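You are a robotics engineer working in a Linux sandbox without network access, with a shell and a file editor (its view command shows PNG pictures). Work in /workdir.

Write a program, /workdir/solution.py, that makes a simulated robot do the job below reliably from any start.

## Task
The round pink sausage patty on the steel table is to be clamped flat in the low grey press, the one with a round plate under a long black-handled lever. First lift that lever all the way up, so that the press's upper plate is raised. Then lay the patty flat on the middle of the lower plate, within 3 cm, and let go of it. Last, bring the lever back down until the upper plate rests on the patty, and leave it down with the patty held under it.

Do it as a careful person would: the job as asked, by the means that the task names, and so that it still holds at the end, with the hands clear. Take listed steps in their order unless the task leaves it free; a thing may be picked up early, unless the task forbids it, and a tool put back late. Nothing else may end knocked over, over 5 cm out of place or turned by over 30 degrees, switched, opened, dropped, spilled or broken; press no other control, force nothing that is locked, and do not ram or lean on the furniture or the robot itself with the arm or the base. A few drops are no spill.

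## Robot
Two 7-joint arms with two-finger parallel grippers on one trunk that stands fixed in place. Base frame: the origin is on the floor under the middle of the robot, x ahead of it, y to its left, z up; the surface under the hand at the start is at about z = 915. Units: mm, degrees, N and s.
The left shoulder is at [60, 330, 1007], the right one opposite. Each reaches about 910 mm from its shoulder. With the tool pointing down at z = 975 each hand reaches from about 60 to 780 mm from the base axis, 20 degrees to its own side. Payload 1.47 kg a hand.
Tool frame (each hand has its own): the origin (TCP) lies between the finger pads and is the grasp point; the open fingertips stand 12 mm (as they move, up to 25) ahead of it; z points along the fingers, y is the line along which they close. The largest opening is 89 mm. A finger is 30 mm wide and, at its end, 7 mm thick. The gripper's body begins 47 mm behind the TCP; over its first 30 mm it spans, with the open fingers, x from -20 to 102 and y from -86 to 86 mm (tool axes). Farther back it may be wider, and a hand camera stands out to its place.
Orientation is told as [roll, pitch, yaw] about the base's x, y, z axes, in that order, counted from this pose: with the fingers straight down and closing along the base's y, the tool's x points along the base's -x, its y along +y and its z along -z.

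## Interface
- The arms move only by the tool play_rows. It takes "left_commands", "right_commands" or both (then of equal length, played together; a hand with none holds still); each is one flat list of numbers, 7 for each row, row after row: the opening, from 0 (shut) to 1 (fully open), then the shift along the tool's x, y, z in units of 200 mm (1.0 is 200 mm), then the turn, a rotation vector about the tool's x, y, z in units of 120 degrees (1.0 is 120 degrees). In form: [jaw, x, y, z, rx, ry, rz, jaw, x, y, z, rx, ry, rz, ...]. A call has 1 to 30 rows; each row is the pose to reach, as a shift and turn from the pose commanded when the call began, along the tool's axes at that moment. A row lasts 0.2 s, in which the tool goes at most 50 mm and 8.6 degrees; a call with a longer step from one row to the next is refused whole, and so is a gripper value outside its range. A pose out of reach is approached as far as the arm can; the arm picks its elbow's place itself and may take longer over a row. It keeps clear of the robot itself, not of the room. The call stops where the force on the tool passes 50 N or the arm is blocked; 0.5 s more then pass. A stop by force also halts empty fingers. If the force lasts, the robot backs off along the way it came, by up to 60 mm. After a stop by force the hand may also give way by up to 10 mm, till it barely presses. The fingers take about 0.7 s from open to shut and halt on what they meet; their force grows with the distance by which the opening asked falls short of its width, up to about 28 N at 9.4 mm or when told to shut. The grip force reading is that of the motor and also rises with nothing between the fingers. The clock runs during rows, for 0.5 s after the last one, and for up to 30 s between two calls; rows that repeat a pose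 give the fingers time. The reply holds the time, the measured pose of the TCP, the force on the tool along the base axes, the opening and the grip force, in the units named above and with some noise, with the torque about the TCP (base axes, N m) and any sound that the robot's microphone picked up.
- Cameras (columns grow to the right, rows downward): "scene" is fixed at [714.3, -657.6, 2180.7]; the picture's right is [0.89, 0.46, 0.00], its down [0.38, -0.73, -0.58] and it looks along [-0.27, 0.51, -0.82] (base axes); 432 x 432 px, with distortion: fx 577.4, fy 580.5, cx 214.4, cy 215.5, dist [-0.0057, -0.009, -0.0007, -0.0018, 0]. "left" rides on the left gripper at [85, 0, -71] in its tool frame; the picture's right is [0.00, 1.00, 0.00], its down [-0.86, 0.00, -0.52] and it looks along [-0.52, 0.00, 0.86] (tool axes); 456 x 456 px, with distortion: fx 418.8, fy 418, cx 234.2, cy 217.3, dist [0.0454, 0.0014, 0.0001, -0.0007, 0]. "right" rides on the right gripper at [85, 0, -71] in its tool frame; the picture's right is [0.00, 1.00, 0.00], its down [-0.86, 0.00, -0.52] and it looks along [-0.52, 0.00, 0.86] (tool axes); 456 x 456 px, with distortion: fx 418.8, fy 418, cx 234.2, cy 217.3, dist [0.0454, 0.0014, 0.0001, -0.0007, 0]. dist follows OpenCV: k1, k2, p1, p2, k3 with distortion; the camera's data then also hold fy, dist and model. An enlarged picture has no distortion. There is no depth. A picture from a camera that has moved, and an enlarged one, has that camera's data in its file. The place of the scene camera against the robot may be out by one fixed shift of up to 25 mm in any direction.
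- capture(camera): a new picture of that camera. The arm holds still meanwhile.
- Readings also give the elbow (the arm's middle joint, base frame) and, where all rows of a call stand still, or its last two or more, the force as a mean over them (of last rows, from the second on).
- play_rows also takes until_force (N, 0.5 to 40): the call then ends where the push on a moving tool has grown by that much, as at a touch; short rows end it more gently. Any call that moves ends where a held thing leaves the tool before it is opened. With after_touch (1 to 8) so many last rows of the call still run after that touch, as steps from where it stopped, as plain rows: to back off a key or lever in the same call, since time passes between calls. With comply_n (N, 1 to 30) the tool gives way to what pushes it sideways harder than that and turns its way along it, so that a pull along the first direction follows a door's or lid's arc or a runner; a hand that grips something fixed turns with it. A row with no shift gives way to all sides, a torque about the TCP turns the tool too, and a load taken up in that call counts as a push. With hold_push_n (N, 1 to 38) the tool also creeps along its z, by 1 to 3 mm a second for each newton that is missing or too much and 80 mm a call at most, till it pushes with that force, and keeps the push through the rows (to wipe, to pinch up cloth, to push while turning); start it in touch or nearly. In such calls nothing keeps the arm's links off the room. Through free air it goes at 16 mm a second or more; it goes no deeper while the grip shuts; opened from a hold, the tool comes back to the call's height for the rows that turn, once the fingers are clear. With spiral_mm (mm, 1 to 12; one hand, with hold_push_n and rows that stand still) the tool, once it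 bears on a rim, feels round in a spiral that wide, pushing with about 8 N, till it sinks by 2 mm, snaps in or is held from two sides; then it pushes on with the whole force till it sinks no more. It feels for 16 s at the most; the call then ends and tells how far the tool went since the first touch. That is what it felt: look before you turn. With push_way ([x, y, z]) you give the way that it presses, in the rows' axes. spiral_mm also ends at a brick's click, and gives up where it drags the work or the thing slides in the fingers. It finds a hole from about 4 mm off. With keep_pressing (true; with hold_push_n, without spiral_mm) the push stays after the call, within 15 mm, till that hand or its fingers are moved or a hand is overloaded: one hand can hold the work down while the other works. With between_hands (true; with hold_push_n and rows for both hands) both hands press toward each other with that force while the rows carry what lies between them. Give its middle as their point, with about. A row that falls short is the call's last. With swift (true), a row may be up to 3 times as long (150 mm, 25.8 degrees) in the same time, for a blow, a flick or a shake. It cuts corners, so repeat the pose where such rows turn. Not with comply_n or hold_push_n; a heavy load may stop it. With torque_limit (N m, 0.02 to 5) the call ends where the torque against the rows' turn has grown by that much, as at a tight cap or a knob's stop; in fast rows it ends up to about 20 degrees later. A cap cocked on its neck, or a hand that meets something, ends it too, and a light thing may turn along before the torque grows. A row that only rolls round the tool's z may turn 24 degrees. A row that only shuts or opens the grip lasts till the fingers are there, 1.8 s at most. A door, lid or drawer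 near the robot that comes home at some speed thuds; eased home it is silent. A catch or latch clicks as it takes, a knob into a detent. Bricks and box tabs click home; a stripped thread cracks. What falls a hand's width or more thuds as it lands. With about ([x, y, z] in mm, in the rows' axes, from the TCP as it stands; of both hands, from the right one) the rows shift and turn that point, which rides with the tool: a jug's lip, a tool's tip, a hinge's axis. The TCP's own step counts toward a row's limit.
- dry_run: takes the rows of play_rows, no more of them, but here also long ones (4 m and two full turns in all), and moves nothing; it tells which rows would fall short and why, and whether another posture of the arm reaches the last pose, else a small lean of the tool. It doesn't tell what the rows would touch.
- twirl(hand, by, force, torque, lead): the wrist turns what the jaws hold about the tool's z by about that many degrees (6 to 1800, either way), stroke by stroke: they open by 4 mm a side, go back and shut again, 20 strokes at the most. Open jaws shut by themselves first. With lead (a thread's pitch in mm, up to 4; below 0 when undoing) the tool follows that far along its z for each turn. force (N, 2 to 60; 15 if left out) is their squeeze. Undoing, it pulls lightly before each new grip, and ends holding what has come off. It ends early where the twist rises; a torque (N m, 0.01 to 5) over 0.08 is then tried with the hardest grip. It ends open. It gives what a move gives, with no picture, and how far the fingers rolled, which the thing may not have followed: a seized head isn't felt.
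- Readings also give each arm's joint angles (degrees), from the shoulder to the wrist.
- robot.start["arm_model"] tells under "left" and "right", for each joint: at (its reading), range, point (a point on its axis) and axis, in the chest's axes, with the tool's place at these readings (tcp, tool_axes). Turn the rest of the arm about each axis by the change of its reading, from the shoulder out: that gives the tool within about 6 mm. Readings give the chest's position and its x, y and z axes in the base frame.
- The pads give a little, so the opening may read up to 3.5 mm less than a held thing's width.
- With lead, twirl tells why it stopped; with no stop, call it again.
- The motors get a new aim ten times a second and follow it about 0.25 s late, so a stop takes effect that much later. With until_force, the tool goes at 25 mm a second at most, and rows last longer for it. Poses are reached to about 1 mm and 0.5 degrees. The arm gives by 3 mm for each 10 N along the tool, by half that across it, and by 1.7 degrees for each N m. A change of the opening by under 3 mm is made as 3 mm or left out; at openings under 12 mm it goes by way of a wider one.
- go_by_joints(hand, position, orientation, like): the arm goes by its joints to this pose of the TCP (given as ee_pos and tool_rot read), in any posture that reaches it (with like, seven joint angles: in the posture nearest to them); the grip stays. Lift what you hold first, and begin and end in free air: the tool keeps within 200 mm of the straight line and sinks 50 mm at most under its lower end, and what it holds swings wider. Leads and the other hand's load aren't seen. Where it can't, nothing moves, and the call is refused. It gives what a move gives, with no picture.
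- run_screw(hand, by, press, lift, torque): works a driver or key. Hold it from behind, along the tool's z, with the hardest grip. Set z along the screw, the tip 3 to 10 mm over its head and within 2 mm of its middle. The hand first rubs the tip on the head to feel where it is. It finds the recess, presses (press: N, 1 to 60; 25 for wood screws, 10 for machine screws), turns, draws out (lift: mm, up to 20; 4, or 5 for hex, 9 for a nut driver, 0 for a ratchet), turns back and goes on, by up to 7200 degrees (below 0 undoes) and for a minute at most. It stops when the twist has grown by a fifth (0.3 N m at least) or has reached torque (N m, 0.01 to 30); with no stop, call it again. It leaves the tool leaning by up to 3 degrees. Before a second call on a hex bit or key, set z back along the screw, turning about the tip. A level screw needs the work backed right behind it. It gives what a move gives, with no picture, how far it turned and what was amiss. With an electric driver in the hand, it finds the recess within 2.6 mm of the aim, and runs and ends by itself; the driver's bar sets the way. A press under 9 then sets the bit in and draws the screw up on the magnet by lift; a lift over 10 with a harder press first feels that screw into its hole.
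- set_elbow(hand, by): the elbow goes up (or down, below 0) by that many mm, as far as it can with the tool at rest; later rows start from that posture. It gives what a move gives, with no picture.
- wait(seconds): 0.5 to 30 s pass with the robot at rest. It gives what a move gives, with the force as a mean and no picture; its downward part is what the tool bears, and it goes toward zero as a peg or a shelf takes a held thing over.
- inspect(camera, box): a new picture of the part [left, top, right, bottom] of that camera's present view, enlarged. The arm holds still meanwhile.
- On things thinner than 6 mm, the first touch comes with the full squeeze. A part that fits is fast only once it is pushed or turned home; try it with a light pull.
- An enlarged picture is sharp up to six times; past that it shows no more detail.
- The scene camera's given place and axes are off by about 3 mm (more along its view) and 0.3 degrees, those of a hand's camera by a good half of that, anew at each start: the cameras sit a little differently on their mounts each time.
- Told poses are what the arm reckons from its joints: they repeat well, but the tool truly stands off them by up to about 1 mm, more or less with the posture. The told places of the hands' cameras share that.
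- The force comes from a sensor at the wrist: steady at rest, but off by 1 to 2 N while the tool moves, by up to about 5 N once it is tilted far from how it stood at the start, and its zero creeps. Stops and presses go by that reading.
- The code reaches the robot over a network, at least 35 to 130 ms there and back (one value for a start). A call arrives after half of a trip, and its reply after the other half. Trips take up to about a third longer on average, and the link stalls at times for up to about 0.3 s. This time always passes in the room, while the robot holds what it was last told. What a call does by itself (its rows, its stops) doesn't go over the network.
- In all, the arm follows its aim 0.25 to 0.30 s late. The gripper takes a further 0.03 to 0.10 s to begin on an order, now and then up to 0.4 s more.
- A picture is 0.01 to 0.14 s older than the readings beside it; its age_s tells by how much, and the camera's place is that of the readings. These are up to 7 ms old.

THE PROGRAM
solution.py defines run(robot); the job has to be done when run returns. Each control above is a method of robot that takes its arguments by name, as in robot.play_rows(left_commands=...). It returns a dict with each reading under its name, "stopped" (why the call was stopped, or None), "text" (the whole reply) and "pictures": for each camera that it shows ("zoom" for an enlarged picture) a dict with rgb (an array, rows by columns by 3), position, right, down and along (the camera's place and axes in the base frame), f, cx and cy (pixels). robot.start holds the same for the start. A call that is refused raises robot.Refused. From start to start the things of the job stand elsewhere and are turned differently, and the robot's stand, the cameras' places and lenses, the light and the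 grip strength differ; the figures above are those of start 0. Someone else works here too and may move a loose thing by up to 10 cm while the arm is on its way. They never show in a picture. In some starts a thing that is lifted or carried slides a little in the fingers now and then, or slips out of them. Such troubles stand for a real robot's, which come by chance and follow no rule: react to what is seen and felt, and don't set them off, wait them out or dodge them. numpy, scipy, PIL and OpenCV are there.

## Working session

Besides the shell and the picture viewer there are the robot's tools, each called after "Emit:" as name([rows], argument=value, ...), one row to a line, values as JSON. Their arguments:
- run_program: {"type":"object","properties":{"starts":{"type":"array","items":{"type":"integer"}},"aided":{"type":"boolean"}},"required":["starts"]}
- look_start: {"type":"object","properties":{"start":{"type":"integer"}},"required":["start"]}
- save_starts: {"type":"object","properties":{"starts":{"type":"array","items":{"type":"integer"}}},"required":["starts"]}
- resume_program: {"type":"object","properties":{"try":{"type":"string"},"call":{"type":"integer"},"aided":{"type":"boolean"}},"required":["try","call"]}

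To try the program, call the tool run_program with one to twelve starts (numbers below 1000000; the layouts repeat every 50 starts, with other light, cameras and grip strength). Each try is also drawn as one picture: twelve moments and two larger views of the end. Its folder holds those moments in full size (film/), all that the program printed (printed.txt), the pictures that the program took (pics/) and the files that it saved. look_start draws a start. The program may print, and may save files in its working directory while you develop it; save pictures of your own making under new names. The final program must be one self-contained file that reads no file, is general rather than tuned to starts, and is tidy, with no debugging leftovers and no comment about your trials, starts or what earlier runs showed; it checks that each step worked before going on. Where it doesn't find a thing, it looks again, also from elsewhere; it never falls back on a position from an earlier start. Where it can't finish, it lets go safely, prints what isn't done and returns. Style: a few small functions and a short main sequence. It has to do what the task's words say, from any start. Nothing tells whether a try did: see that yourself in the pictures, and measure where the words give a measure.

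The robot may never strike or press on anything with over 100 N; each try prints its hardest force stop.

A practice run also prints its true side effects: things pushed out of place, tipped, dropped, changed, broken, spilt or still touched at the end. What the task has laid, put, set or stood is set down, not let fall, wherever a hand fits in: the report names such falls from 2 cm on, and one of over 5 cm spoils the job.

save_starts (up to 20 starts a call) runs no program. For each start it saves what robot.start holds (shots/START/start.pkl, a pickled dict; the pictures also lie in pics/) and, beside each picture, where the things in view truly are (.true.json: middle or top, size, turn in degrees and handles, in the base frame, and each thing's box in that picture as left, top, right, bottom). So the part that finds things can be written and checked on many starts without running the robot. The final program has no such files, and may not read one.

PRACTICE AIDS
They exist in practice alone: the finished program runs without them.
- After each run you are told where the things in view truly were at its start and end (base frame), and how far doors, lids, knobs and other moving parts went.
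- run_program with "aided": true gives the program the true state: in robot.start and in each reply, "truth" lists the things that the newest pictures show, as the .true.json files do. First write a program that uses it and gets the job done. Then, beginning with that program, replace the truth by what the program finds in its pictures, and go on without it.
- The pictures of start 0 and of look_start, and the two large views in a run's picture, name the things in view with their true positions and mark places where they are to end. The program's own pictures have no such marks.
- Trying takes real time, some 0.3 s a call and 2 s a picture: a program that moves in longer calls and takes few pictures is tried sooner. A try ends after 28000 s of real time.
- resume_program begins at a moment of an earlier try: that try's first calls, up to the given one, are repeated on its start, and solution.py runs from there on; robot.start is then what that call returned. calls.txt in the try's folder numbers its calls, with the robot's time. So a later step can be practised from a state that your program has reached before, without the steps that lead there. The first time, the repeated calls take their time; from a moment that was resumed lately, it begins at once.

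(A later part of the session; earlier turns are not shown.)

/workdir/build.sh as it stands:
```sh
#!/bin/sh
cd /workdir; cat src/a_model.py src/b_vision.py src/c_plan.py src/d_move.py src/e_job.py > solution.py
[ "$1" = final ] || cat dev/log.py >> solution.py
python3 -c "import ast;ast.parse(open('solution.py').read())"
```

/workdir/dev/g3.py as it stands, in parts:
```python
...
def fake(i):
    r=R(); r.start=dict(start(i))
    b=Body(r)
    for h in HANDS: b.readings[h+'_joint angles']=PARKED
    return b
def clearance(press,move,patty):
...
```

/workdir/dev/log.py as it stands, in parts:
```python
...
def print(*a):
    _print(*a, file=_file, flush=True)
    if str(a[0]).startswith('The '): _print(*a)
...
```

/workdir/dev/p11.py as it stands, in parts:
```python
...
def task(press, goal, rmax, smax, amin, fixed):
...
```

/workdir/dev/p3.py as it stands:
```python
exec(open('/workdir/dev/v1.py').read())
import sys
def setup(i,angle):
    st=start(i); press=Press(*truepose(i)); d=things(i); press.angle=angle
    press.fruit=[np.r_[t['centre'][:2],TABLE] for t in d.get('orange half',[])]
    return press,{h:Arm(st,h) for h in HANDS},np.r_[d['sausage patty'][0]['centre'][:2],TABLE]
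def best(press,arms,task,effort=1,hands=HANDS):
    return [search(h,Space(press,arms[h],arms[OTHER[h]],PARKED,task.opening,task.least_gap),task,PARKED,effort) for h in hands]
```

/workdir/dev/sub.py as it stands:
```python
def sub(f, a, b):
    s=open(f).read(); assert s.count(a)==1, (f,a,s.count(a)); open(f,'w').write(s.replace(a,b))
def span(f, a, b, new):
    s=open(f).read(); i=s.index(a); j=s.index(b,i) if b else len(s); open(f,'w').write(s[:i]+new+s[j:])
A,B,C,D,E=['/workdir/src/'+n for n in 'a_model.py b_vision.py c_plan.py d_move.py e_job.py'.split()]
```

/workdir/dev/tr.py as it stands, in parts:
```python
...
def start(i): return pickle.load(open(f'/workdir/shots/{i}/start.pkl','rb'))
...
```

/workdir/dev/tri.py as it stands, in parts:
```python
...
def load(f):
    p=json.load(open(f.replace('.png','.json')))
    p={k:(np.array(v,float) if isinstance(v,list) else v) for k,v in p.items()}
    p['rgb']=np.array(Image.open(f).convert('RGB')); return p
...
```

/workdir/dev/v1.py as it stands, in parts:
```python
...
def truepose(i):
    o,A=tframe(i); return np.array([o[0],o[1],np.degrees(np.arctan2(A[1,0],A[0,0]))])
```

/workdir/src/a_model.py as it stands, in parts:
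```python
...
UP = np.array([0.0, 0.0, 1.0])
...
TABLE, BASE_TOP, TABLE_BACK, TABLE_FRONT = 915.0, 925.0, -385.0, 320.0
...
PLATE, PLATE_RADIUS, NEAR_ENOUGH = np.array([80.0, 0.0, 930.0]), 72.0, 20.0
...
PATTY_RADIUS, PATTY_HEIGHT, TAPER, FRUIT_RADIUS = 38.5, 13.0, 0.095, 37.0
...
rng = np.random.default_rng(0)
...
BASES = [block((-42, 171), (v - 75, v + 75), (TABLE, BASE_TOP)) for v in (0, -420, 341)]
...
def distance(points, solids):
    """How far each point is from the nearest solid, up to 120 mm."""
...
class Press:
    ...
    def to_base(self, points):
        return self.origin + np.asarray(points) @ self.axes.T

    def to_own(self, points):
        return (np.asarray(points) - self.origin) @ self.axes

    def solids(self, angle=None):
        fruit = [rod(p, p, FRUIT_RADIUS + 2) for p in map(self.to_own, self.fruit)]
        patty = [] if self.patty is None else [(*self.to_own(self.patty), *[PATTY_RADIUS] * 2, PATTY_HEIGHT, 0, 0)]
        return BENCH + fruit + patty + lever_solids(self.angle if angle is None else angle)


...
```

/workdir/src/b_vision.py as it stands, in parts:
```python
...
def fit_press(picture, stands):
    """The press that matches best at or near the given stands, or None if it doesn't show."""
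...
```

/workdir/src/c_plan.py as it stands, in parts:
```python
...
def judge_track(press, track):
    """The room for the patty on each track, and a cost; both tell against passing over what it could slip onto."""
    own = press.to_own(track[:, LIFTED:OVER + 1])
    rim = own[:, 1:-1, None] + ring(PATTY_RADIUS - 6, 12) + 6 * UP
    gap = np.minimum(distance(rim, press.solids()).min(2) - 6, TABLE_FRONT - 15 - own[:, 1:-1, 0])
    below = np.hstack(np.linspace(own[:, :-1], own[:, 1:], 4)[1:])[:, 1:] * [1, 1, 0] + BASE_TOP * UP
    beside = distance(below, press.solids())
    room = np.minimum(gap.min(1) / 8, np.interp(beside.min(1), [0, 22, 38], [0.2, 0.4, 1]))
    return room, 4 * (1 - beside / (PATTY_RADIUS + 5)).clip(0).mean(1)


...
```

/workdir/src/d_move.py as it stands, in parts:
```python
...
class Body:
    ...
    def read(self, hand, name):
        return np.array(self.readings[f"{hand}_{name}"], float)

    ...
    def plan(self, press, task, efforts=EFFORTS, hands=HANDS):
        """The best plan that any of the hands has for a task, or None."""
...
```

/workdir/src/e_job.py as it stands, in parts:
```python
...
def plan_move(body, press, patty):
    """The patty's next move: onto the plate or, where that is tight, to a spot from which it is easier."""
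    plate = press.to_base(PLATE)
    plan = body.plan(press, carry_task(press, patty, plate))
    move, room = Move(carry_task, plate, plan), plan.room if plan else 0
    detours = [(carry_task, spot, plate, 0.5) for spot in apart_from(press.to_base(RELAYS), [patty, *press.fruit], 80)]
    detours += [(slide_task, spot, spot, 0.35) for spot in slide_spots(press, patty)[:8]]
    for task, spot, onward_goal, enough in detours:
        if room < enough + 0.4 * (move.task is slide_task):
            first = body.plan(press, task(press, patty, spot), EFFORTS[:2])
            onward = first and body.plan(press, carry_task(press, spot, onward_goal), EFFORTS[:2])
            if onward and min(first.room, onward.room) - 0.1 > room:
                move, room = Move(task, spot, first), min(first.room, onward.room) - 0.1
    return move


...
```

```bash
cd /workdir/dev && python3 - <<'EOF'
from sub import *
sub(E, "(carry_task, spot, plate, 0.5)", "(carry_task, spot, plate, 0.7)")
EOF
cat > g4.py <<'EOF'
src=open('g3.py').read().split("if __name__")[0]; exec(src)
r2=np.random.default_rng(int(sys.argv[1]))
for i in map(int,sys.argv[2:]):
    press,_,p0=setup(i,100); b=fake(i); out=[]; t=time.process_time()
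    while True:
        patty=p0+np.r_[r2.uniform(-100,100,2),0]; own=press.to_own(patty)+8*UP
        if np.linalg.norm(patty-p0)<100 and distance(own,press.solids()+BASES)>PATTY_RADIUS+3 and own[0]<280: break
    for n in range(4):
        m=plan_move(b,press,patty)
        if m.plan is None: out.append(f'NONE {press.to_own(patty)[:2].round()}'); break
        out.append(f'{m.task.__name__[:5]} {m.plan.hand[0]} from {press.to_own(patty)[:2].round()} room {m.plan.room:.2f} clear {clearance(press,m,patty):.0f}')
        patty=m.goal
        if np.linalg.norm(patty-press.to_base(PLATE))<1: break
    print(i,' | '.join(out),'%.0fs'%(time.process_time()-t),flush=True)
EOF
export OMP_NUM_THREADS=1; (timeout 560 python3 g4.py 1 30 7 23 41 0 12 40 25 15 22 30 7 23 41 0 12 40 25 38 5 30 7 23 > g4a.txt & timeout 560 python3 g4.py 2 30 7 23 41 0 12 40 25 15 22 30 7 23 41 0 12 40 25 38 5 30 7 23 > g4b.txt; wait); cat g4a.txt g4b.txt
```

```text
30 carry l from [-211. -352.] room 1.00 clear 38 | carry l from [-70. 170.] room 1.00 clear 69 29s
7 carry r from [-119. -346.] room 1.00 clear 44 | carry r from [  60. -140.] room 0.92 clear 60 43s
23 carry l from [-146. -405.] room 1.00 clear 44 | carry l from [-70. 170.] room 0.90 clear 54 20s
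41 carry l from [ -23. -303.] room 1.00 clear 42 1s
0 carry r from [ -74. -264.] room 1.00 clear 46 1s
12 carry l from [ -35. -229.] room 1.00 clear 45 2s
40 carry l from [ -10. -215.] room 1.00 clear 64 2s
25 carry l from [ -59. -229.] room 1.00 clear 59 1s
15 carry l from [ 124. -303.] room 1.00 clear 64 2s
22 carry l from [277. -75.] room 1.00 clear 64 2s
30 carry l from [ -98. -354.] room 1.00 clear 39 | carry l from [-70. 170.] room 1.00 clear 63 21s
7 carry r from [-140. -376.] room 1.00 clear 40 | carry r from [  60. -140.] room 0.89 clear 78 29s
23 carry l from [-176. -397.] room 0.99 clear 38 | carry l from [-70. 170.] room 0.86 clear 64 25s
41 carry l from [-160. -338.] room 0.78 clear 9 6s
0 slide l from [ -90. -394.] room 0.93 clear -1 | carry l from [-160. -400.] room 0.95 clear 36 34s
12 carry l from [ -65. -254.] room 1.00 clear 51 2s
40 carry l from [ -72. -245.] room 1.00 clear 48 1s
25 carry l from [ -15. -241.] room 1.00 clear 60 2s
38 carry l from [  -3. -241.] room 1.00 clear 55 2s
5 carry r from [  33. -133.] room 1.00 clear 64 2s
30 carry l from [-143. -358.] room 0.98 clear 37 | carry l from [-70. 170.] room 1.00 clear 64 13s
7 carry r from [-127. -489.] room 1.00 clear 50 | carry r from [  60. -140.] room 0.79 clear 40 28s
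23 carry l from [-151. -342.] room 1.00 clear 41 | carry l from [-70. 170.] room 0.80 clear 62 21s
30 carry l from [-224. -376.] room 0.99 clear 40 | carry l from [-70. 170.] room 0.93 clear 54 13s
7 carry r from [-128. -372.] room 1.00 clear 51 | carry r from [ 200. -140.] room 0.85 clear 44 58s
23 carry l from [ -98. -469.] room 0.99 clear 40 | carry l from [-70. 170.] room 0.82 clear 64 22s
41 carry r from [ -61. -289.] room 1.00 clear 44 1s
0 carry l from [-136. -369.] room 1.00 clear 37 4s
12 carry l from [ -63. -286.] room 1.00 clear 57 1s
40 carry l from [ -96. -325.] room 0.86 clear 46 6s
25 carry l from [ -44. -221.] room 1.00 clear 54 2s
15 carry l from [ 152. -293.] room 1.00 clear 64 2s
22 carry l from [261. -78.] room 1.00 clear 64 2s
30 carry r from [-197. -399.] room 1.00 clear 41 | carry l from [-70. 170.] room 1.00 clear 64 14s
7 carry r from [-145. -468.] room 1.00 clear 43 | carry r from [ -65. -150.] room 1.00 clear 55 | carry r from [  60. -140.] room 0.97 clear 74 90s
23 carry l from [ -91. -477.] room 1.00 clear 43 | carry l from [-70. 170.] room 0.80 clear 51 21s
41 carry l from [-131. -368.] room 1.00 clear 43 1s
0 carry l from [ -85. -311.] room 1.00 clear 39 1s
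12 carry l from [ -73. -316.] room 1.00 clear 44 1s
40 carry l from [  18. -212.] room 1.00 clear 64 2s
25 carry l from [ -18. -251.] room 1.00 clear 59 2s
38 carry l from [ -64. -164.] room 1.00 clear 54 2s
5 carry l from [ -55. -170.] room 1.00 clear 53 2s
30 carry l from [-260. -381.] room 1.00 clear 38 | carry l from [-70. 170.] room 1.00 clear 50 13s
7 carry r from [ -95. -341.] room 1.00 clear 59 | carry r from [ 200. -140.] room 0.78 clear 71 52s
23 carry l from [ -99. -441.] room 1.00 clear 40 | carry l from [-70. 170.] room 0.78 clear 63 52s
```

```bash
cd /workdir/dev && python3 - <<'EOF'
from sub import *
sub(C, '''    below = np.hstack(np.linspace(own[:, :-1], own[:, 1:], 4)[1:])[:, 1:] * [1, 1, 0] + BASE_TOP * UP
    beside = distance(below, press.solids())
''', '''    below = np.hstack(np.linspace(own[:, :-1], own[:, 1:], 4, endpoint=False)) * [1, 1, 0] + BASE_TOP * UP
    beside = distance(below, press.solids()) + (PATTY_RADIUS - np.linalg.norm(below - below[:, :1], axis=2)).clip(0)
''')
EOF
cat > g5.py <<'EOF'
exec(open("p3.py").read())
import glob
errs=[]
for d in sorted(glob.glob('/workdir/runs/0[23][0-9]_*'))[-70:]:
    i=int(d.split('start')[-1])
    fs=[f for f in sorted(glob.glob(d+'/pics/*.png')) if 'scene' not in f and '/000_' not in f]
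    if not fs or i==460: continue
    pic=load(fs[0]); tp=truepose(i%50)
    rough=tp+rng.uniform(-1,1,3)*[25,25,2]
    P=fit_press(pic,rough+rng.uniform(-1,1,(12000,3))*[45,45,6])
    if P is None: print(d,'NONE'); continue
    e=P.stand-tp; errs.append(e)
    if np.abs(e*[1,1,4]).max()>4.5: print(d,e)
print(len(errs),np.abs(errs).max(0))
EOF
export OMP_NUM_THREADS=1; (timeout 560 python3 g4.py 1 30 7 23 41 0 12 40 25 15 22 30 7 23 41 0 > g4a.txt & timeout 560 python3 g5.py; wait); cat g4a.txt
```

```text
/workdir/runs/021_start123 NONE
/workdir/runs/022_start123 NONE
/workdir/runs/028_start207 [ 4.9  1.4 -0.1]
/workdir/runs/030_start207 [ 4.7  0.7 -0. ]
/workdir/runs/030_start307 [ 4.7 -0.5 -0.3]
/workdir/runs/032_start401 [-4.  -5.1 -0.5]
47 [4.9 5.1 0.5]
30 carry l from [-211. -352.] room 1.00 clear 42 | carry l from [-70. 170.] room 1.00 clear 58 20s
7 carry r from [-119. -346.] room 1.00 clear 46 | carry r from [ 200. -140.] room 0.93 clear 75 56s
23 carry r from [-146. -405.] room 1.00 clear 38 | carry l from [-70. 170.] room 0.85 clear 62 20s
41 carry r from [ -23. -303.] room 1.00 clear 39 1s
0 carry r from [ -74. -264.] room 1.00 clear 44 1s
12 carry l from [ -35. -229.] room 1.00 clear 50 2s
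40 carry l from [ -10. -215.] room 1.00 clear 61 2s
25 carry l from [ -59. -229.] room 1.00 clear 61 2s
15 carry l from [ 124. -303.] room 1.00 clear 64 1s
22 carry r from [277. -75.] room 1.00 clear 64 2s
30 carry l from [ -98. -354.] room 1.00 clear 41 | carry l from [-70. 170.] room 1.00 clear 54 15s
7 carry r from [-140. -376.] room 1.00 clear 52 | carry r from [  60. -140.] room 0.92 clear 74 33s
23 carry l from [-176. -397.] room 0.98 clear 39 | carry l from [-70. 170.] room 0.81 clear 64 20s
41 carry l from [-160. -338.] room 1.00 clear 40 6s
0 slide l from [ -90. -394.] room 0.92 clear -1 | carry l from [-160. -400.] room 1.00 clear 38 36s
```

```bash
cd /workdir && head -3 runs/021_start123/calls.txt; ls runs/021_start123/pics | head -12 | tr '\n' ' '; ./build.sh final && awk 'length>120' solution.py | wc -l; md5sum solution.py
```

```text
1 0.1 s capture
2 6.3 s go_by_joints
3 7.6 s go_by_joints
117_left.json 117_left.png 128_left.json 128_left.png 130_left.json 130_left.png 137_left.json 137_left.png 142_left.json 142_left.png 144_left.json 144_left.png 0
db0a75e391ce2e778aa21670281b05c9  solution.py
```

Emit:
run_program(starts=[430,460,507,523,530,541,580,557,543,517,522,540])

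```text
start 430: the program ran to its end; ended at 352 s after 159 calls; force stops 0; side effects: none; picture: runs/038_start430/film.png
truly, at the start (base frame, mm): tortilla press lever middle [735.0, 227.0, 978.0], turned to 95.0 degrees (shut 0.0, open 102.0); sausage patty middle [436.0, -147.0, 921.0], turned 104.0 degrees; citrus press lever middle [587.0, -211.0, 1294.0], turned to -0.0 degrees (shut 0.0, open 110.0); blender plug middle [314.0, -522.0, 990.0], turned 96.0 degrees; blender jug middle [514.0, -556.0, 1168.0], turned 96.0 degrees; blender cord middle [371.0, -546.0, 928.0]; blender middle [517.0, -581.0, 990.0], turned 96.0 degrees; dough ball middle [355.0, -15.0, 939.0], turned 96.0 degrees; dough ball middle [338.0, 144.0, 939.0], turned 96.0 degrees
truly, at the end (base frame, mm): tortilla press lever middle [736.0, 227.0, 966.0], turned to 99.2 degrees (shut 0.0, open 102.0); sausage patty middle [652.0, 216.0, 937.0], turned -168.0 degrees; tortilla press plate top [652.0, 218.0, 930.0], turned 96.0 degrees
truly, parts that move: tortilla press lever turns from 0 (shut) to 102 (open) degrees: 95 at the start, -0 to 100.1 on the way, 99.2 at the end; citrus press lever turns from 0 (shut) to 110 (open) degrees: -0 at the start, -0 to -0 on the way, -0 at the end; rolling pin drawer slides from 0 (shut) to 338 (open) mm: 0 at the start, 0 to 0 on the way, 0 at the end; scoop drawer slides from 0 (shut) to 338 (open) mm: 0 at the start, 0 to 0 on the way, 0 at the end

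start 460: the program ran to its end; ended at 259 s after 134 calls; force stops 0; side effects: none; picture: runs/038_start460/film.png
truly, at the start (base frame, mm): tortilla press lever middle [432.0, -97.0, 978.0], turned to 95.0 degrees (shut 0.0, open 102.0); sausage patty middle [592.0, 142.0, 921.0], turned -122.0 degrees; tortilla press plate top [515.0, -105.0, 930.0], turned -96.0 degrees; orange half middle [362.0, 184.0, 933.0], turned -96.0 degrees; juice glass middle [434.0, 496.0, 958.0], turned -96.0 degrees; citrus press lever middle [666.0, 302.0, 1294.0], turned to -0.0 degrees (shut 0.0, open 110.0); orange half middle [377.0, 96.0, 933.0], turned -96.0 degrees; can opener crank middle [507.0, -500.0, 1274.0], turned to 0.0 degrees (shut 0.0, open 360.0); can opener head middle [516.0, -447.0, 1147.0], slid to 0.0 (shut 0.0, open 85.0)
truly, at the end (base frame, mm): tortilla press lever middle [431.0, -97.0, 966.0], turned to 99.2 degrees (shut 0.0, open 102.0); sausage patty middle [515.0, -105.0, 936.0], turned -170.0 degrees; tortilla press plate top [515.0, -105.0, 930.0], turned -96.0 degrees
truly, parts that move: tortilla press lever turns from 0 (shut) to 102 (open) degrees: 95 at the start, -0 to 100.1 on the way, 99.2 at the end; citrus press lever turns from 0 (shut) to 110 (open) degrees: -0 at the start, -0 to -0 on the way, -0 at the end; can opener crank turns from 0 (shut) to 360 (open) degrees: 0 at the start, 0 to 0 on the way, 0 at the end; can opener head slides from 0 (shut) to 85 (open) mm: 0 at the start, 0 to 0 on the way, 0 at the end; rolling pin drawer slides from 0 (shut) to 338 (open) mm: 0 at the start, 0 to 0 on the way, 0 at the end; scoop drawer slides from 0 (shut) to 338 (open) mm: 0 at the start,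 0 to 0 on the way, 0 at the end

start 507: the program ran to its end; ended at 319 s after 130 calls; force stops 0; side effects: none; picture: runs/038_start507/film.png
truly, at the start (base frame, mm): tortilla press lever middle [770.0, 58.0, 978.0], turned to 95.0 degrees (shut 0.0, open 102.0); sausage patty middle [507.0, -333.0, 921.0], turned 130.0 degrees; tortilla press plate top [686.0, 62.0, 930.0], turned 88.0 degrees; citrus press lever middle [558.0, -353.0, 1294.0], turned to -0.0 degrees (shut 0.0, open 110.0); can of tomato soup middle [352.0, 381.0, 971.0], turned 85.0 degrees; can opener head middle [667.0, 403.0, 1147.0], slid to 0.0 (shut 0.0, open 85.0); dough ball middle [358.0, -124.0, 939.0], turned 88.0 degrees; can of tomato soup middle [354.0, 477.0, 971.0], turned 88.0 degrees; dough ball middle [365.0, 36.0, 939.0], turned 88.0 degrees; dough ball middle [361.0, -44.0, 939.0], turned 88.0 degrees; small cookie sheet middle [361.0, -44.0, 927.0], turned 88.0 degrees; blender cord middle [294.0, -651.0, 928.0]
truly, at the end (base frame, mm): tortilla press lever middle [771.0, 58.0, 965.0], turned to 99.4 degrees (shut 0.0, open 102.0); sausage patty middle [697.0, 53.0, 936.0], turned -109.0 degrees; tortilla press plate top [686.0, 62.0, 930.0], turned 88.0 degrees
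truly, parts that move: tortilla press lever turns from 0 (shut) to 102 (open) degrees: 95 at the start, -0 to 100 on the way, 99.4 at the end; citrus press lever turns from 0 (shut) to 110 (open) degrees: -0 at the start, -0 to -0 on the way, -0 at the end; can opener head slides from 0 (shut) to 85 (open) mm: 0 at the start, 0 to 0 on the way, 0 at the end; scoop drawer slides from 0 (shut) to 338 (open) mm: 0 at the start, 0 to 0 on the way, 0 at the end

start 523: the program ran to its end; ended at 498 s after 224 calls; force stops 0; side effects: none; picture: runs/038_start523/film.png
truly, at the start (base frame, mm): tortilla press lever middle [750.0, 225.0, 978.0], turned to 95.0 degrees (shut 0.0, open 102.0); sausage patty middle [507.0, -190.0, 921.0], turned 40.0 degrees; tortilla press plate top [667.0, 219.0, 930.0], turned 94.0 degrees; citrus press lever middle [584.0, -207.0, 1294.0], turned to -0.0 degrees (shut 0.0, open 110.0); blender plug middle [298.0, -506.0, 990.0], turned 94.0 degrees; blender jug middle [496.0, -548.0, 1168.0], turned 94.0 degrees; blender lid middle [497.0, -573.0, 1277.0], turned 94.0 degrees; blender cord middle [354.0, -532.0, 928.0]; blender middle [497.0, -573.0, 990.0], turned 94.0 degrees; dough ball middle [360.0, -1.0, 939.0], turned 94.0 degrees
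truly, at the end (base frame, mm): tortilla press lever middle [751.0, 225.0, 966.0], turned to 99.2 degrees (shut 0.0, open 102.0); sausage patty middle [667.0, 221.0, 937.0], turned -179.0 degrees; tortilla press plate top [667.0, 219.0, 930.0], turned 94.0 degrees
truly, parts that move: tortilla press lever turns from 0 (shut) to 102 (open) degrees: 95 at the start, -0 to 100.1 on the way, 99.2 at the end; citrus press lever turns from 0 (shut) to 110 (open) degrees: -0 at the start, -0 to -0 on the way, -0 at the end; can opener head slides from 0 (shut) to 85 (open) mm: 0 at the start, 0 to 0 on the way, 0 at the end; can opener crank turns from 0 (shut) to 360 (open) degrees: 0 at the start, 0 to 0 on the way, 0 at the end; rolling pin drawer slides from 0 (shut) to 338 (open) mm: 0 at the start, 0 to 0 on the way, 0 at the end; scoop drawer slides from 0 (shut) to 338 (open) mm: 0 at the start, 0 to 0 on the way, 0 at the end

start 530: the program ran to its end; ended at 342 s after 156 calls; force stops 1, the hardest at 65 N; side effects: none; picture: runs/038_start530/film.png
truly, at the start (base frame, mm): tortilla press lever middle [735.0, 227.0, 978.0], turned to 95.0 degrees (shut 0.0, open 102.0); sausage patty middle [436.0, -147.0, 921.0], turned 104.0 degrees; tortilla press plate top [652.0, 218.0, 930.0], turned 96.0 degrees; citrus press lever middle [587.0, -211.0, 1294.0], turned to -0.0 degrees (shut 0.0, open 110.0); blender plug middle [314.0, -522.0, 990.0], turned 96.0 degrees; blender jug middle [514.0, -556.0, 1168.0], turned 96.0 degrees; blender lid middle [517.0, -581.0, 1277.0], turned 96.0 degrees; blender cord middle [371.0, -546.0, 928.0]; blender middle [517.0, -581.0, 990.0], turned 96.0 degrees; dough ball middle [355.0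, -15.0, 939.0], turned 96.0 degrees; blender speed dial middle [609.0, -571.0, 1000.0], turned to 0.0 degrees (shut 0.0, open 120.0)
truly, at the end (base frame, mm): tortilla press lever middle [736.0, 227.0, 965.0], turned to 99.5 degrees (shut 0.0, open 102.0); sausage patty middle [659.0, 226.0, 936.0], turned -64.0 degrees; tortilla press plate top [652.0, 218.0, 930.0], turned 96.0 degrees
truly, parts that move: tortilla press lever turns from 0 (shut) to 102 (open) degrees: 95 at the start, -0 to 100 on the way, 99.5 at the end; citrus press lever turns from 0 (shut) to 110 (open) degrees: -0 at the start, -0 to -0 on the way, -0 at the end; blender speed dial turns from 0 (shut) to 120 (open) degrees: 0 at the start, 0 to 0 on the way, 0 at the end; can opener head slides from 0 (shut) to 85 (open) mm: 0 at the start, 0 to 0 on the way, 0 at the end; can opener crank turns from 0 (shut) to 360 (open) degrees: 0 at the start, 0 to 0 on the way, 0 at the end; scoop drawer slides from 0 (shut) to 338 (open) mm: 0 at the start, 0 to 0 on the way, 0 at the end

start 541: the program ran to its end; ended at 267 s after 124 calls; force stops 0; side effects: none; picture: runs/038_start541/film.png
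truly, at the start (base frame, mm): tortilla press lever middle [432.0, -126.0, 978.0], turned to 95.0 degrees (shut 0.0, open 102.0); sausage patty middle [685.0, 220.0, 921.0], turned -154.0 degrees; juice glass middle [390.0, 465.0, 958.0], turned -91.0 degrees; citrus press lever middle [636.0, 289.0, 1294.0], turned to -0.0 degrees (shut 0.0, open 110.0); orange half middle [496.0, 145.0, 933.0], turned -91.0 degrees; strawberry middle [454.0, 632.0, 947.0], turned -91.0 degrees; orange half middle [518.0, 59.0, 933.0], turned -91.0 degrees
truly, at the end (base frame, mm): tortilla press lever middle [431.0, -126.0, 966.0], turned to 99.2 degrees (shut 0.0, open 102.0); sausage patty middle [520.0, -130.0, 936.0], turned 142.0 degrees; tortilla press plate top [516.0, -128.0, 930.0], turned -91.0 degrees
truly, parts that move: tortilla press lever turns from 0 (shut) to 102 (open) degrees: 95 at the start, -0 to 100.1 on the way, 99.2 at the end; citrus press lever turns from 0 (shut) to 110 (open) degrees: -0 at the start, -0 to -0 on the way, -0 at the end; rolling pin drawer slides from 0 (shut) to 338 (open) mm: 0 at the start, 0 to 0 on the way, 0 at the end; scoop drawer slides from 0 (shut) to 338 (open) mm: 0 at the start, 0 to 0 on the way, 0 at the end

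start 580: the program ran to its end; ended at 317 s after 145 calls; force stops 0; side effects: none; picture: runs/038_start580/film.png
truly, at the start (base frame, mm): tortilla press lever middle [735.0, 227.0, 978.0], turned to 95.0 degrees (shut 0.0, open 102.0); sausage patty middle [436.0, -147.0, 921.0], turned 104.0 degrees; tortilla press plate top [652.0, 218.0, 930.0], turned 96.0 degrees; citrus press lever middle [587.0, -211.0, 1294.0], turned to -0.0 degrees (shut 0.0, open 110.0); blender plug middle [314.0, -522.0, 990.0], turned 96.0 degrees; blender jug middle [514.0, -556.0, 1168.0], turned 96.0 degrees; blender cord middle [371.0, -546.0, 928.0]; blender middle [517.0, -581.0, 990.0], turned 96.0 degrees; dough ball middle [355.0, -15.0, 939.0], turned 96.0 degrees; dough ball middle [338.0, 144.0, 939.0], turned 96.0 degrees
truly, at the end (base frame, mm): tortilla press lever middle [736.0, 227.0, 966.0], turned to 99.2 degrees (shut 0.0, open 102.0); sausage patty middle [649.0, 217.0, 936.0], turned -92.0 degrees; tortilla press plate top [652.0, 218.0, 930.0], turned 96.0 degrees
truly, parts that move: tortilla press lever turns from 0 (shut) to 102 (open) degrees: 95 at the start, -0 to 100.1 on the way, 99.2 at the end; citrus press lever turns from 0 (shut) to 110 (open) degrees: -0 at the start, -0 to -0 on the way, -0 at the end; can opener head slides from 0 (shut) to 85 (open) mm: 0 at the start, 0 to 0 on the way, 0 at the end; can opener crank turns from 0 (shut) to 360 (open) degrees: 0 at the start, 0 to 0 on the way, 0 at the end; rolling pin drawer slides from 0 (shut) to 338 (open) mm: 0 at the start, 0 to 0 on the way, 0 at the end; scoop drawer slides from 0 (shut) to 338 (open) mm: 0 at the start, 0 to 0 on the way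, 0 at the end

start 557: the program ran to its end; ended at 443 s after 186 calls; force stops 0; side effects: none; picture: runs/038_start557/film.png
truly, at the start (base frame, mm): tortilla press lever middle [770.0, 58.0, 978.0], turned to 95.0 degrees (shut 0.0, open 102.0); sausage patty middle [507.0, -333.0, 921.0], turned 130.0 degrees; tortilla press plate top [686.0, 62.0, 930.0], turned 88.0 degrees; citrus press lever middle [558.0, -353.0, 1294.0], turned to -0.0 degrees (shut 0.0, open 110.0); can of tomato soup middle [352.0, 381.0, 971.0], turned 85.0 degrees; dough ball middle [358.0, -124.0, 939.0], turned 88.0 degrees; can of tomato soup middle [354.0, 477.0, 971.0], turned 88.0 degrees; dough ball middle [365.0, 36.0, 939.0], turned 88.0 degrees; blender plug middle [241.0, -620.0, 990.0], turned 88.0 degrees; dough ball middle [361.0, -44.0, 939.0], turned 88.0 degrees; small cookie sheet middle [361.0, -44.0, 927.0], turned 88.0 degrees; blender cord middle [294.0, -651.0, 928.0]
truly, at the end (base frame, mm): tortilla press lever middle [771.0, 58.0, 965.0], turned to 99.4 degrees (shut 0.0, open 102.0); sausage patty middle [698.0, 54.0, 936.0], turned -31.0 degrees; tortilla press plate top [686.0, 62.0, 930.0], turned 88.0 degrees
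truly, parts that move: tortilla press lever turns from 0 (shut) to 102 (open) degrees: 95 at the start, -0 to 100.1 on the way, 99.4 at the end; citrus press lever turns from 0 (shut) to 110 (open) degrees: -0 at the start, -0 to -0 on the way, -0 at the end

start 543: the program ran to its end; ended at 201 s after 108 calls; force stops 0; side effects: none; picture: runs/038_start543/film.png
truly, at the start (base frame, mm): tortilla press lever middle [462.0, -132.0, 978.0], turned to 95.0 degrees (shut 0.0, open 102.0); sausage patty middle [700.0, -10.0, 921.0], turned -157.0 degrees; tortilla press plate top [546.0, -141.0, 930.0], turned -96.0 degrees; juice glass middle [470.0, 460.0, 958.0], turned -96.0 degrees; citrus press lever middle [700.0, 265.0, 1294.0], turned to -0.0 degrees (shut 0.0, open 110.0); orange half middle [575.0, 130.0, 933.0], turned -96.0 degrees
truly, at the end (base frame, mm): tortilla press lever middle [461.0, -132.0, 965.0], turned to 99.4 degrees (shut 0.0, open 102.0); sausage patty middle [546.0, -142.0, 936.0], turned -161.0 degrees; tortilla press plate top [546.0, -141.0, 930.0], turned -96.0 degrees
truly, parts that move: tortilla press lever turns from 0 (shut) to 102 (open) degrees: 95 at the start, -0 to 100.1 on the way, 99.4 at the end; citrus press lever turns from 0 (shut) to 110 (open) degrees: -0 at the start, -0 to -0 on the way, -0 at the end; can opener crank turns from 0 (shut) to 360 (open) degrees: 0 at the start, 0 to 0 on the way, 0 at the end; can opener head slides from 0 (shut) to 85 (open) mm: 0 at the start, 0 to 0 on the way, 0 at the end; rolling pin drawer slides from 0 (shut) to 338 (open) mm: 0 at the start, 0 to 0 on the way, 0 at the end; scoop drawer slides from 0 (shut) to 338 (open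) mm: 0 at the start, 0 to 0 on the way, 0 at the end

start 517: the program ran to its end; ended at 214 s after 117 calls; force stops 0; side effects: none; picture: runs/038_start517/film.png
truly, at the start (base frame, mm): tortilla press lever middle [495.0, -101.0, 978.0], turned to 95.0 degrees (shut 0.0, open 102.0); sausage patty middle [583.0, 83.0, 921.0], turned -99.0 degrees; tortilla press plate top [579.0, -95.0, 930.0], turned -86.0 degrees; juice glass middle [396.0, 483.0, 958.0], turned -86.0 degrees; citrus press lever middle [658.0, 332.0, 1294.0], turned to -0.0 degrees (shut 0.0, open 110.0); orange half middle [352.0, 162.0, 933.0], turned -86.0 degrees; orange half middle [383.0, 78.0, 933.0], turned -86.0 degrees
truly, at the end (base frame, mm): tortilla press lever middle [494.0, -101.0, 966.0], turned to 99.3 degrees (shut 0.0, open 102.0); sausage patty middle [580.0, -95.0, 936.0], turned -120.0 degrees; tortilla press plate top [579.0, -95.0, 930.0], turned -86.0 degrees
truly, parts that move: tortilla press lever turns from 0 (shut) to 102 (open) degrees: 95 at the start, -0 to 100.1 on the way, 99.3 at the end; citrus press lever turns from 0 (shut) to 110 (open) degrees: -0 at the start, -0 to -0 on the way, -0 at the end; can opener head slides from 0 (shut) to 85 (open) mm: 0 at the start, 0 to 0 on the way, 0 at the end; rolling pin drawer slides from 0 (shut) to 338 (open) mm: 0 at the start, 0 to 0 on the way, 0 at the end; scoop drawer slides from 0 (shut) to 338 (open) mm: 0 at the start, 0 to 0 on the way, 0 at the end

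start 522: the program ran to its end; ended at 221 s after 121 calls; force stops 0; side effects: none; picture: runs/038_start522/film.png
truly, at the start (base frame, mm): tortilla press lever middle [461.0, -109.0, 978.0], turned to 95.0 degrees (shut 0.0, open 102.0); sausage patty middle [347.0, -83.0, 921.0], turned -177.0 degrees; tortilla press plate top [545.0, -110.0, 930.0], turned -91.0 degrees; juice glass middle [414.0, 482.0, 958.0], turned -91.0 degrees; orange half middle [349.0, 166.0, 933.0], turned -91.0 degrees; orange half middle [372.0, 79.0, 933.0], turned -91.0 degrees
truly, at the end (base frame, mm): tortilla press lever middle [460.0, -109.0, 965.0], turned to 99.4 degrees (shut 0.0, open 102.0); sausage patty middle [544.0, -110.0, 936.0], turned 173.0 degrees; tortilla press plate top [545.0, -110.0, 930.0], turned -91.0 degrees
truly, parts that move: tortilla press lever turns from 0 (shut) to 102 (open) degrees: 95 at the start, 0 to 100.2 on the way, 99.4 at the end; can opener crank turns from 0 (shut) to 360 (open) degrees: 0 at the start, 0 to 0 on the way, 0 at the end; can opener head slides from 0 (shut) to 85 (open) mm: 0 at the start, 0 to 0 on the way, 0 at the end; rolling pin drawer slides from 0 (shut) to 338 (open) mm: 0 at the start, 0 to 0 on the way, 0 at the end

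start 540: the program ran to its end; ended at 235 s after 128 calls; force stops 0; side effects: none; picture: runs/038_start540/film.png
truly, at the start (base frame, mm): tortilla press lever middle [461.0, -99.0, 978.0], turned to 95.0 degrees (shut 0.0, open 102.0); sausage patty middle [644.0, 202.0, 921.0], turned -127.0 degrees; juice glass middle [405.0, 491.0, 958.0], turned -90.0 degrees; citrus press lever middle [655.0, 320.0, 1294.0], turned to -0.0 degrees (shut 0.0, open 110.0); orange half middle [413.0, 126.0, 933.0], turned -90.0 degrees; orange half middle [437.0, 40.0, 933.0], turned -90.0 degrees
truly, at the end (base frame, mm): tortilla press lever middle [460.0, -99.0, 966.0], turned to 99.2 degrees (shut 0.0, open 102.0); sausage patty middle [549.0, -99.0, 936.0], turned -158.0 degrees; tortilla press plate top [545.0, -99.0, 930.0], turned -90.0 degrees
truly, parts that move: tortilla press lever turns from 0 (shut) to 102 (open) degrees: 95 at the start, -0 to 100.1 on the way, 99.2 at the end; citrus press lever turns from 0 (shut) to 110 (open) degrees: -0 at the start, -0 to -0 on the way, -0 at the end; rolling pin drawer slides from 0 (shut) to 338 (open) mm: 0 at the start, 0 to 0 on the way, 0 at the end; scoop drawer slides from 0 (shut) to 338 (open) mm: 0 at the start, 0 to 0 on the way, 0 at the end
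```

```bash
cd /workdir; md5sum solution.py runs/038_start530/solution.py; ls runs | tail -40 | tr '\n' ' '; echo; cat runs/038_start530/printed.txt; awk '{printf "%s:%s %s | ", $1,$2,substr($4,1,4)} NF>4{printf "<<%s>> ", $0}' runs/038_start530/calls.txt; echo; ls runs/038_start530/pics | grep png | tr '\n' ' '; ls runs/038_start530/film
```

```text
db0a75e391ce2e778aa21670281b05c9  solution.py
db0a75e391ce2e778aa21670281b05c9  runs/038_start530/solution.py
028_start157 028_start207 029_start207 030_start180 030_start207 030_start223 030_start230 030_start273 030_start307 030_start357 030_start52 030_start63 030_start74 030_start86 030_start97 031_start0 032_start401 032_start407 032_start414 032_start419 032_start423 032_start426 032_start430 032_start435 032_start441 032_start444 032_start448 032_start460 038_start430 038_start460 038_start507 038_start517 038_start522 038_start523 038_start530 038_start540 038_start541 038_start543 038_start557 038_start580 
1:0.1 capt | 2:6.1 go_b | 3:7.5 go_b | 4:8.9 go_b | 5:10.3 go_b | 6:11.7 go_b | 7:14.1 go_b | 8:15.6 go_b | 9:16.7 go_b | 10:17.8 go_b | 11:17.8 capt | 12:21.5 go_b | 13:22.8 go_b | 14:24.2 go_b | 15:24.3 capt | 16:36.5 play | 17:38.9 go_b | 18:40.3 go_b | 19:41.7 go_b | 20:42.9 go_b | 21:44.1 go_b | 22:45.4 go_b | 23:46.7 go_b | 24:51.0 play | 25:52.6 play | 26:54.0 play | 27:56.8 play | 28:59.4 play | 29:62.0 play | 30:64.7 play | 31:67.3 play | 32:70.0 play | 33:72.6 play | 34:75.3 play | 35:78.0 play | 36:80.6 play | 37:82.2 play | 38:83.3 play | 39:84.5 play | 40:85.7 play | 41:86.8 play | 42:88.0 play | 43:89.2 play | 44:90.4 play | 45:92.3 play | 46:93.7 play | 47:97.6 play | 48:100.2 go_b | 49:101.5 go_b | 50:102.8 go_b | 51:104.1 go_b | 52:105.4 go_b | 53:106.7 go_b | 54:108.0 go_b | 55:109.2 go_b | 56:110.5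 go_b | 57:111.8 go_b | 58:113.1 go_b | 59:113.2 capt | 60:113.2 capt | 61:135.0 play | 62:137.2 go_b | 63:138.3 go_b | 64:139.5 go_b | 65:140.7 go_b | 66:141.9 go_b | 67:143.1 go_b | 68:143.1 capt | 69:146.1 play | 70:146.1 capt | 71:150.4 play | 72:151.8 play | 73:153.6 play | 74:158.8 play | 75:159.9 play | 76:160.9 play | 77:162.3 play | 78:166.3 play | 79:166.3 capt | 80:197.7 go_b | 81:199.2 go_b | 82:200.6 go_b | 83:201.9 go_b | 84:202.0 capt | 85:205.0 play | 86:205.0 capt | 87:209.3 play | 88:210.9 play | 89:212.7 play | 90:216.4 play | 91:217.8 play | 92:220.8 play | 93:220.8 capt | 94:224.3 go_b | 95:225.7 go_b | 96:227.0 go_b | 97:228.3 go_b | 98:229.7 go_b | 99:231.1 go_b | 100:232.5 go_b | 101:232.5 capt | 102:235.6 play | 103:235.7 capt | 104:240.0 play | 105:241.3 play | 106:242.9 play | 107:246.7 play | 108:249.3 play | 109:250.7 play | 110:254.7 play | 111:254.7 capt | 112:260.9 play | 113:263.4 go_b | 114:264.9 go_b | 115:266.2 go_b | 116:268.3 go_b | 117:269.7 go_b | 118:271.8 go_b | 119:273.2 go_b | 120:274.7 go_b | 121:275.9 go_b | 122:277.2 go_b | 123:281.4 play | 124:282.9 play | 125:284.3 play | 126:287.0 play | 127:289.6 play | 128:292.2 play | 129:294.9 play | 130:297.5 play | 131:300.1 play | 132:302.7 play | 133:305.4 play | 134:308.2 play | 135:310.8 play | 136:313.4 play | 137:314.6 play | 138:315.8 play | 139:316.9 play | 140:318.1 play | 141:319.3 play | 142:320.4 play | 143:321.6 play | 144:323.3 play | 145:324.5 play | 146:326.3 play | 147:327.9 play | 148:331.8 play | 149:334.2 go_b | 150:335.6 go_b | 151:336.9 go_b | 152:338.1 go_b | 153:339.4 go_b | 154:342.2 go_b | 155:342.2 capt | 156:342.3 capt | 
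000_left.png 000_right.png 000_scene.png 001_scene.png 014_left.png 019_scene.png 077_scene.png 078_scene.png 088_left.png 090_left.png 101_left.png 107_left.png 109_left.png 118_left.png 127_left.png 129_left.png 138_left.png 188_scene.png 189_scene.png 00_0s.png
01_18s.png
02_36s.png
03_59s.png
04_81s.png
05_98s.png
06_113s.png
07_152s.png
08_221s.png
09_275s.png
10_322s.png
11_342s.png
```

View /workdir/runs/038_start530/film.png

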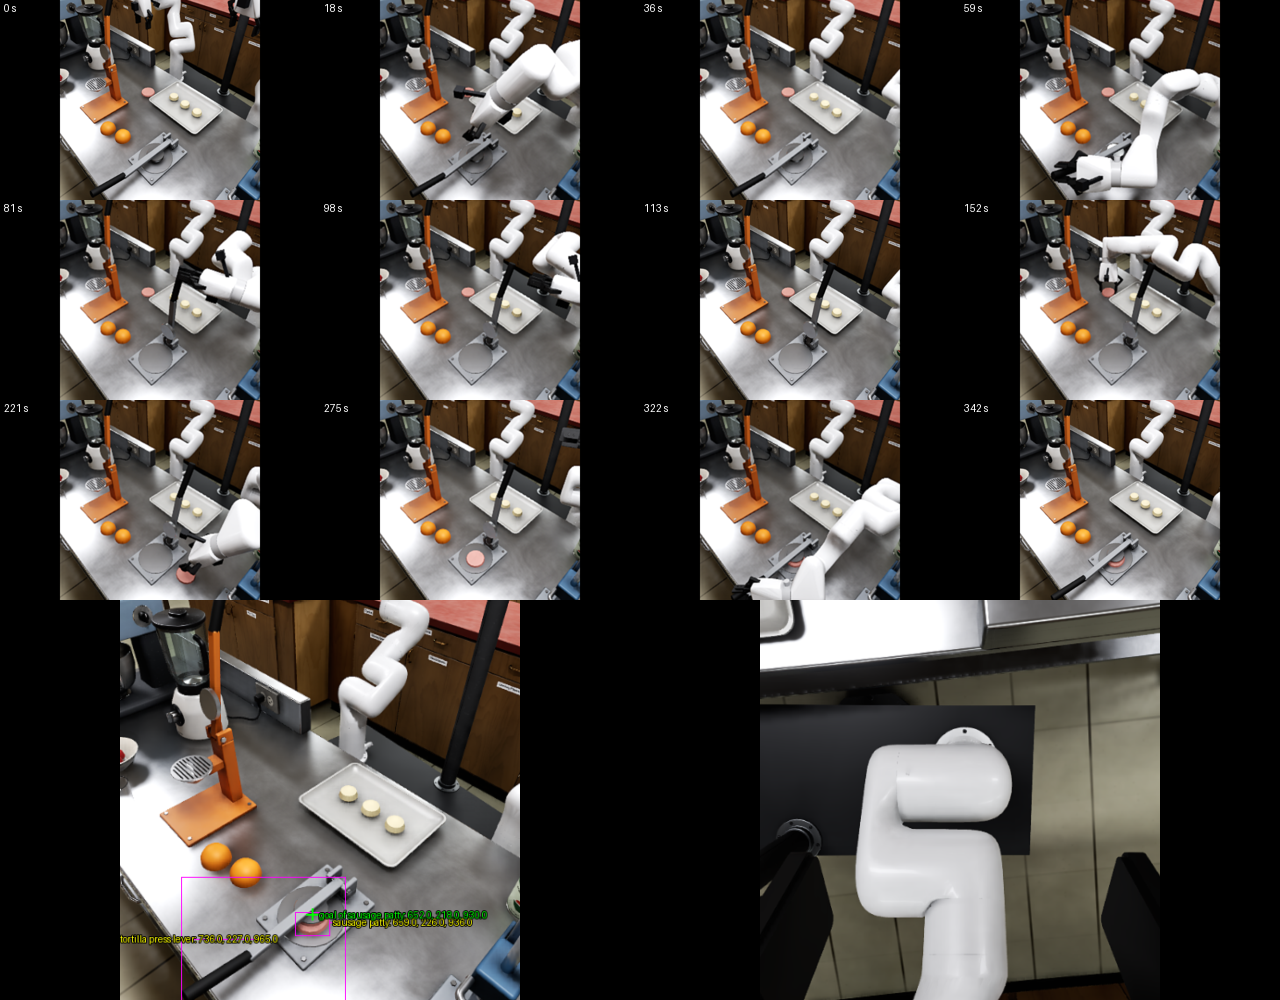

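```bash
cd /workdir && cp solution.py final_db0a.py.txt && rm -rf src_bak9 && cp -r src src_bak9 && ./build.sh
```

```text
(no output)
```

Emit:
run_program(starts=[530], aided=true)

```text
start 530: the program ran to its end; ended at 386 s after 186 calls; force stops 0; side effects: none; picture: runs/039_start530/film.png
truly, at the start (base frame, mm): tortilla press lever middle [735.0, 227.0, 978.0], turned to 95.0 degrees (shut 0.0, open 102.0); sausage patty middle [436.0, -147.0, 921.0], turned 104.0 degrees; tortilla press plate top [652.0, 218.0, 930.0], turned 96.0 degrees; citrus press lever middle [587.0, -211.0, 1294.0], turned to -0.0 degrees (shut 0.0, open 110.0); blender plug middle [314.0, -522.0, 990.0], turned 96.0 degrees; blender jug middle [514.0, -556.0, 1168.0], turned 96.0 degrees; blender lid middle [517.0, -581.0, 1277.0], turned 96.0 degrees; blender cord middle [371.0, -546.0, 928.0]; blender middle [517.0, -581.0, 990.0], turned 96.0 degrees; dough ball middle [355.0, -15.0, 939.0], turned 96.0 degrees; blender speed dial middle [609.0, -571.0, 1000.0], turned to 0.0 degrees (shut 0.0, open 120.0)
truly, at the end (base frame, mm): tortilla press lever middle [736.0, 227.0, 966.0], turned to 99.3 degrees (shut 0.0, open 102.0); sausage patty middle [655.0, 222.0, 937.0], turned 149.0 degrees; tortilla press plate top [652.0, 218.0, 930.0], turned 96.0 degrees
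truly, parts that move: tortilla press lever turns from 0 (shut) to 102 (open) degrees: 95 at the start, -0 to 100.1 on the way, 99.3 at the end; citrus press lever turns from 0 (shut) to 110 (open) degrees: -0 at the start, -0 to -0 on the way, -0 at the end; blender speed dial turns from 0 (shut) to 120 (open) degrees: 0 at the start, 0 to 0 on the way, 0 at the end; can opener head slides from 0 (shut) to 85 (open) mm: 0 at the start, 0 to 0 on the way, 0 at the end; can opener crank turns from 0 (shut) to 360 (open) degrees: 0 at the start, 0 to 0 on the way, 0 at the end; scoop drawer slides from 0 (shut) to 338 (open) mm: 0 at the start, 0 to 0 on the way, 0 at the end
```

```bash
cd /workdir && cat > solution.py <<'EOF'
def run(robot):
    print(robot.start.get("stopped"))
    print(robot.start["text"][:900])
EOF
```

```text
(no output)
```

Emit:
resume_program(try="038_start530", call=144)

```text
start 530: the program ran to its end; ended at 323 s after 0 calls; force stops 1, the hardest at 65 N; side effects: dough press lever is still touched; picture: runs/040_start530/film.png
truly, at the start (base frame, mm): tortilla press lever middle [735.0, 227.0, 978.0], turned to 95.0 degrees (shut 0.0, open 102.0); sausage patty middle [436.0, -147.0, 921.0], turned 104.0 degrees; tortilla press plate top [652.0, 218.0, 930.0], turned 96.0 degrees; citrus press lever middle [587.0, -211.0, 1294.0], turned to -0.0 degrees (shut 0.0, open 110.0); blender plug middle [314.0, -522.0, 990.0], turned 96.0 degrees; blender jug middle [514.0, -556.0, 1168.0], turned 96.0 degrees; blender lid middle [517.0, -581.0, 1277.0], turned 96.0 degrees; blender cord middle [371.0, -546.0, 928.0]; blender middle [517.0, -581.0, 990.0], turned 96.0 degrees; dough ball middle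 [355.0, -15.0, 939.0], turned 96.0 degrees; blender speed dial middle [609.0, -571.0, 1000.0], turned to 0.0 degrees (shut 0.0, open 120.0)
truly, at the end (base frame, mm): tortilla press lever middle [736.0, 227.0, 964.0], turned to 100.0 degrees (shut 0.0, open 102.0); sausage patty middle [659.0, 226.0, 936.0], turned -64.0 degrees; tortilla press plate top [652.0, 218.0, 930.0], turned 96.0 degrees; orange half middle [706.0, 36.0, 933.0], turned 96.0 degrees; orange half middle [739.0, -47.0, 933.0], turned 96.0 degrees
truly, parts that move: tortilla press lever turns from 0 (shut) to 102 (open) degrees: 95 at the start, -0 to 100 on the way, 100 at the end; citrus press lever turns from 0 (shut) to 110 (open) degrees: -0 at the start, -0 to -0 on the way, -0 at the end; blender speed dial turns from 0 (shut) to 120 (open) degrees: 0 at the start, 0 to 0 on the way, 0 at the end; can opener head slides from 0 (shut) to 85 (open) mm: 0 at the start, 0 to 0 on the way, 0 at the end; can opener crank turns from 0 (shut) to 360 (open) degrees: 0 at the start, 0 to 0 on the way, 0 at the end; scoop drawer slides from 0 (shut) to 338 (open) mm: 0 at the start, 0 to 0 on the way, 0 at the end
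None
time_s: 323.3
left_ee_pos: [898.5, 245.9, 980.7]
left_tool_rot: [79.8, 22.0, -134.8]
left_force: [-2.0, -5.6, 15.2]
left_ft_torque: [0.05, -0.29, -0.09]
left_opening: 33.2
left_grip_force: 8.3
left_joint angles: [0.9, 55.9, -5.6, 59.4, 106.6, 45.8, -48.1]
left_elbow: [332.2, 331.0, 1128.1]
right_ee_pos: [80.0, -330.3, 1355.0]
right_tool_rot: [0.2, 20.0, -179.8]
right_force: [-0.1, 0.4, -0.6]
right_ft_torque: [-0.06, -0.04, -0.03]
right_opening: 88.8
right_grip_force: 0.1
right_joint angles: [0.1, -55.0, 0.1, 80.1, -0.2, 135.0, -0.1]
right_elbow: [-149.9, -330.1, 1218.0]
left joints allow a turn about the tool's z of: [130.0, -220.0]
chest position: [-0.3, -0.3, 1006.9]
chest axes: [[1.0, 0.0, 0.0005], [0.0, 1.0, 0.0003], [-0.0005, -0.0003, 1.0]]
stops so far: 1, the hardest at 65 N
```

```bash
cd /workdir && cat > solution.py <<'EOF'
def run(robot):
    print(robot.start.get("stopped"))
    print("\n".join(l for l in robot.start["text"].split("\n") if not l.startswith(("right", "chest"))))
EOF
```

```text
(no output)
```

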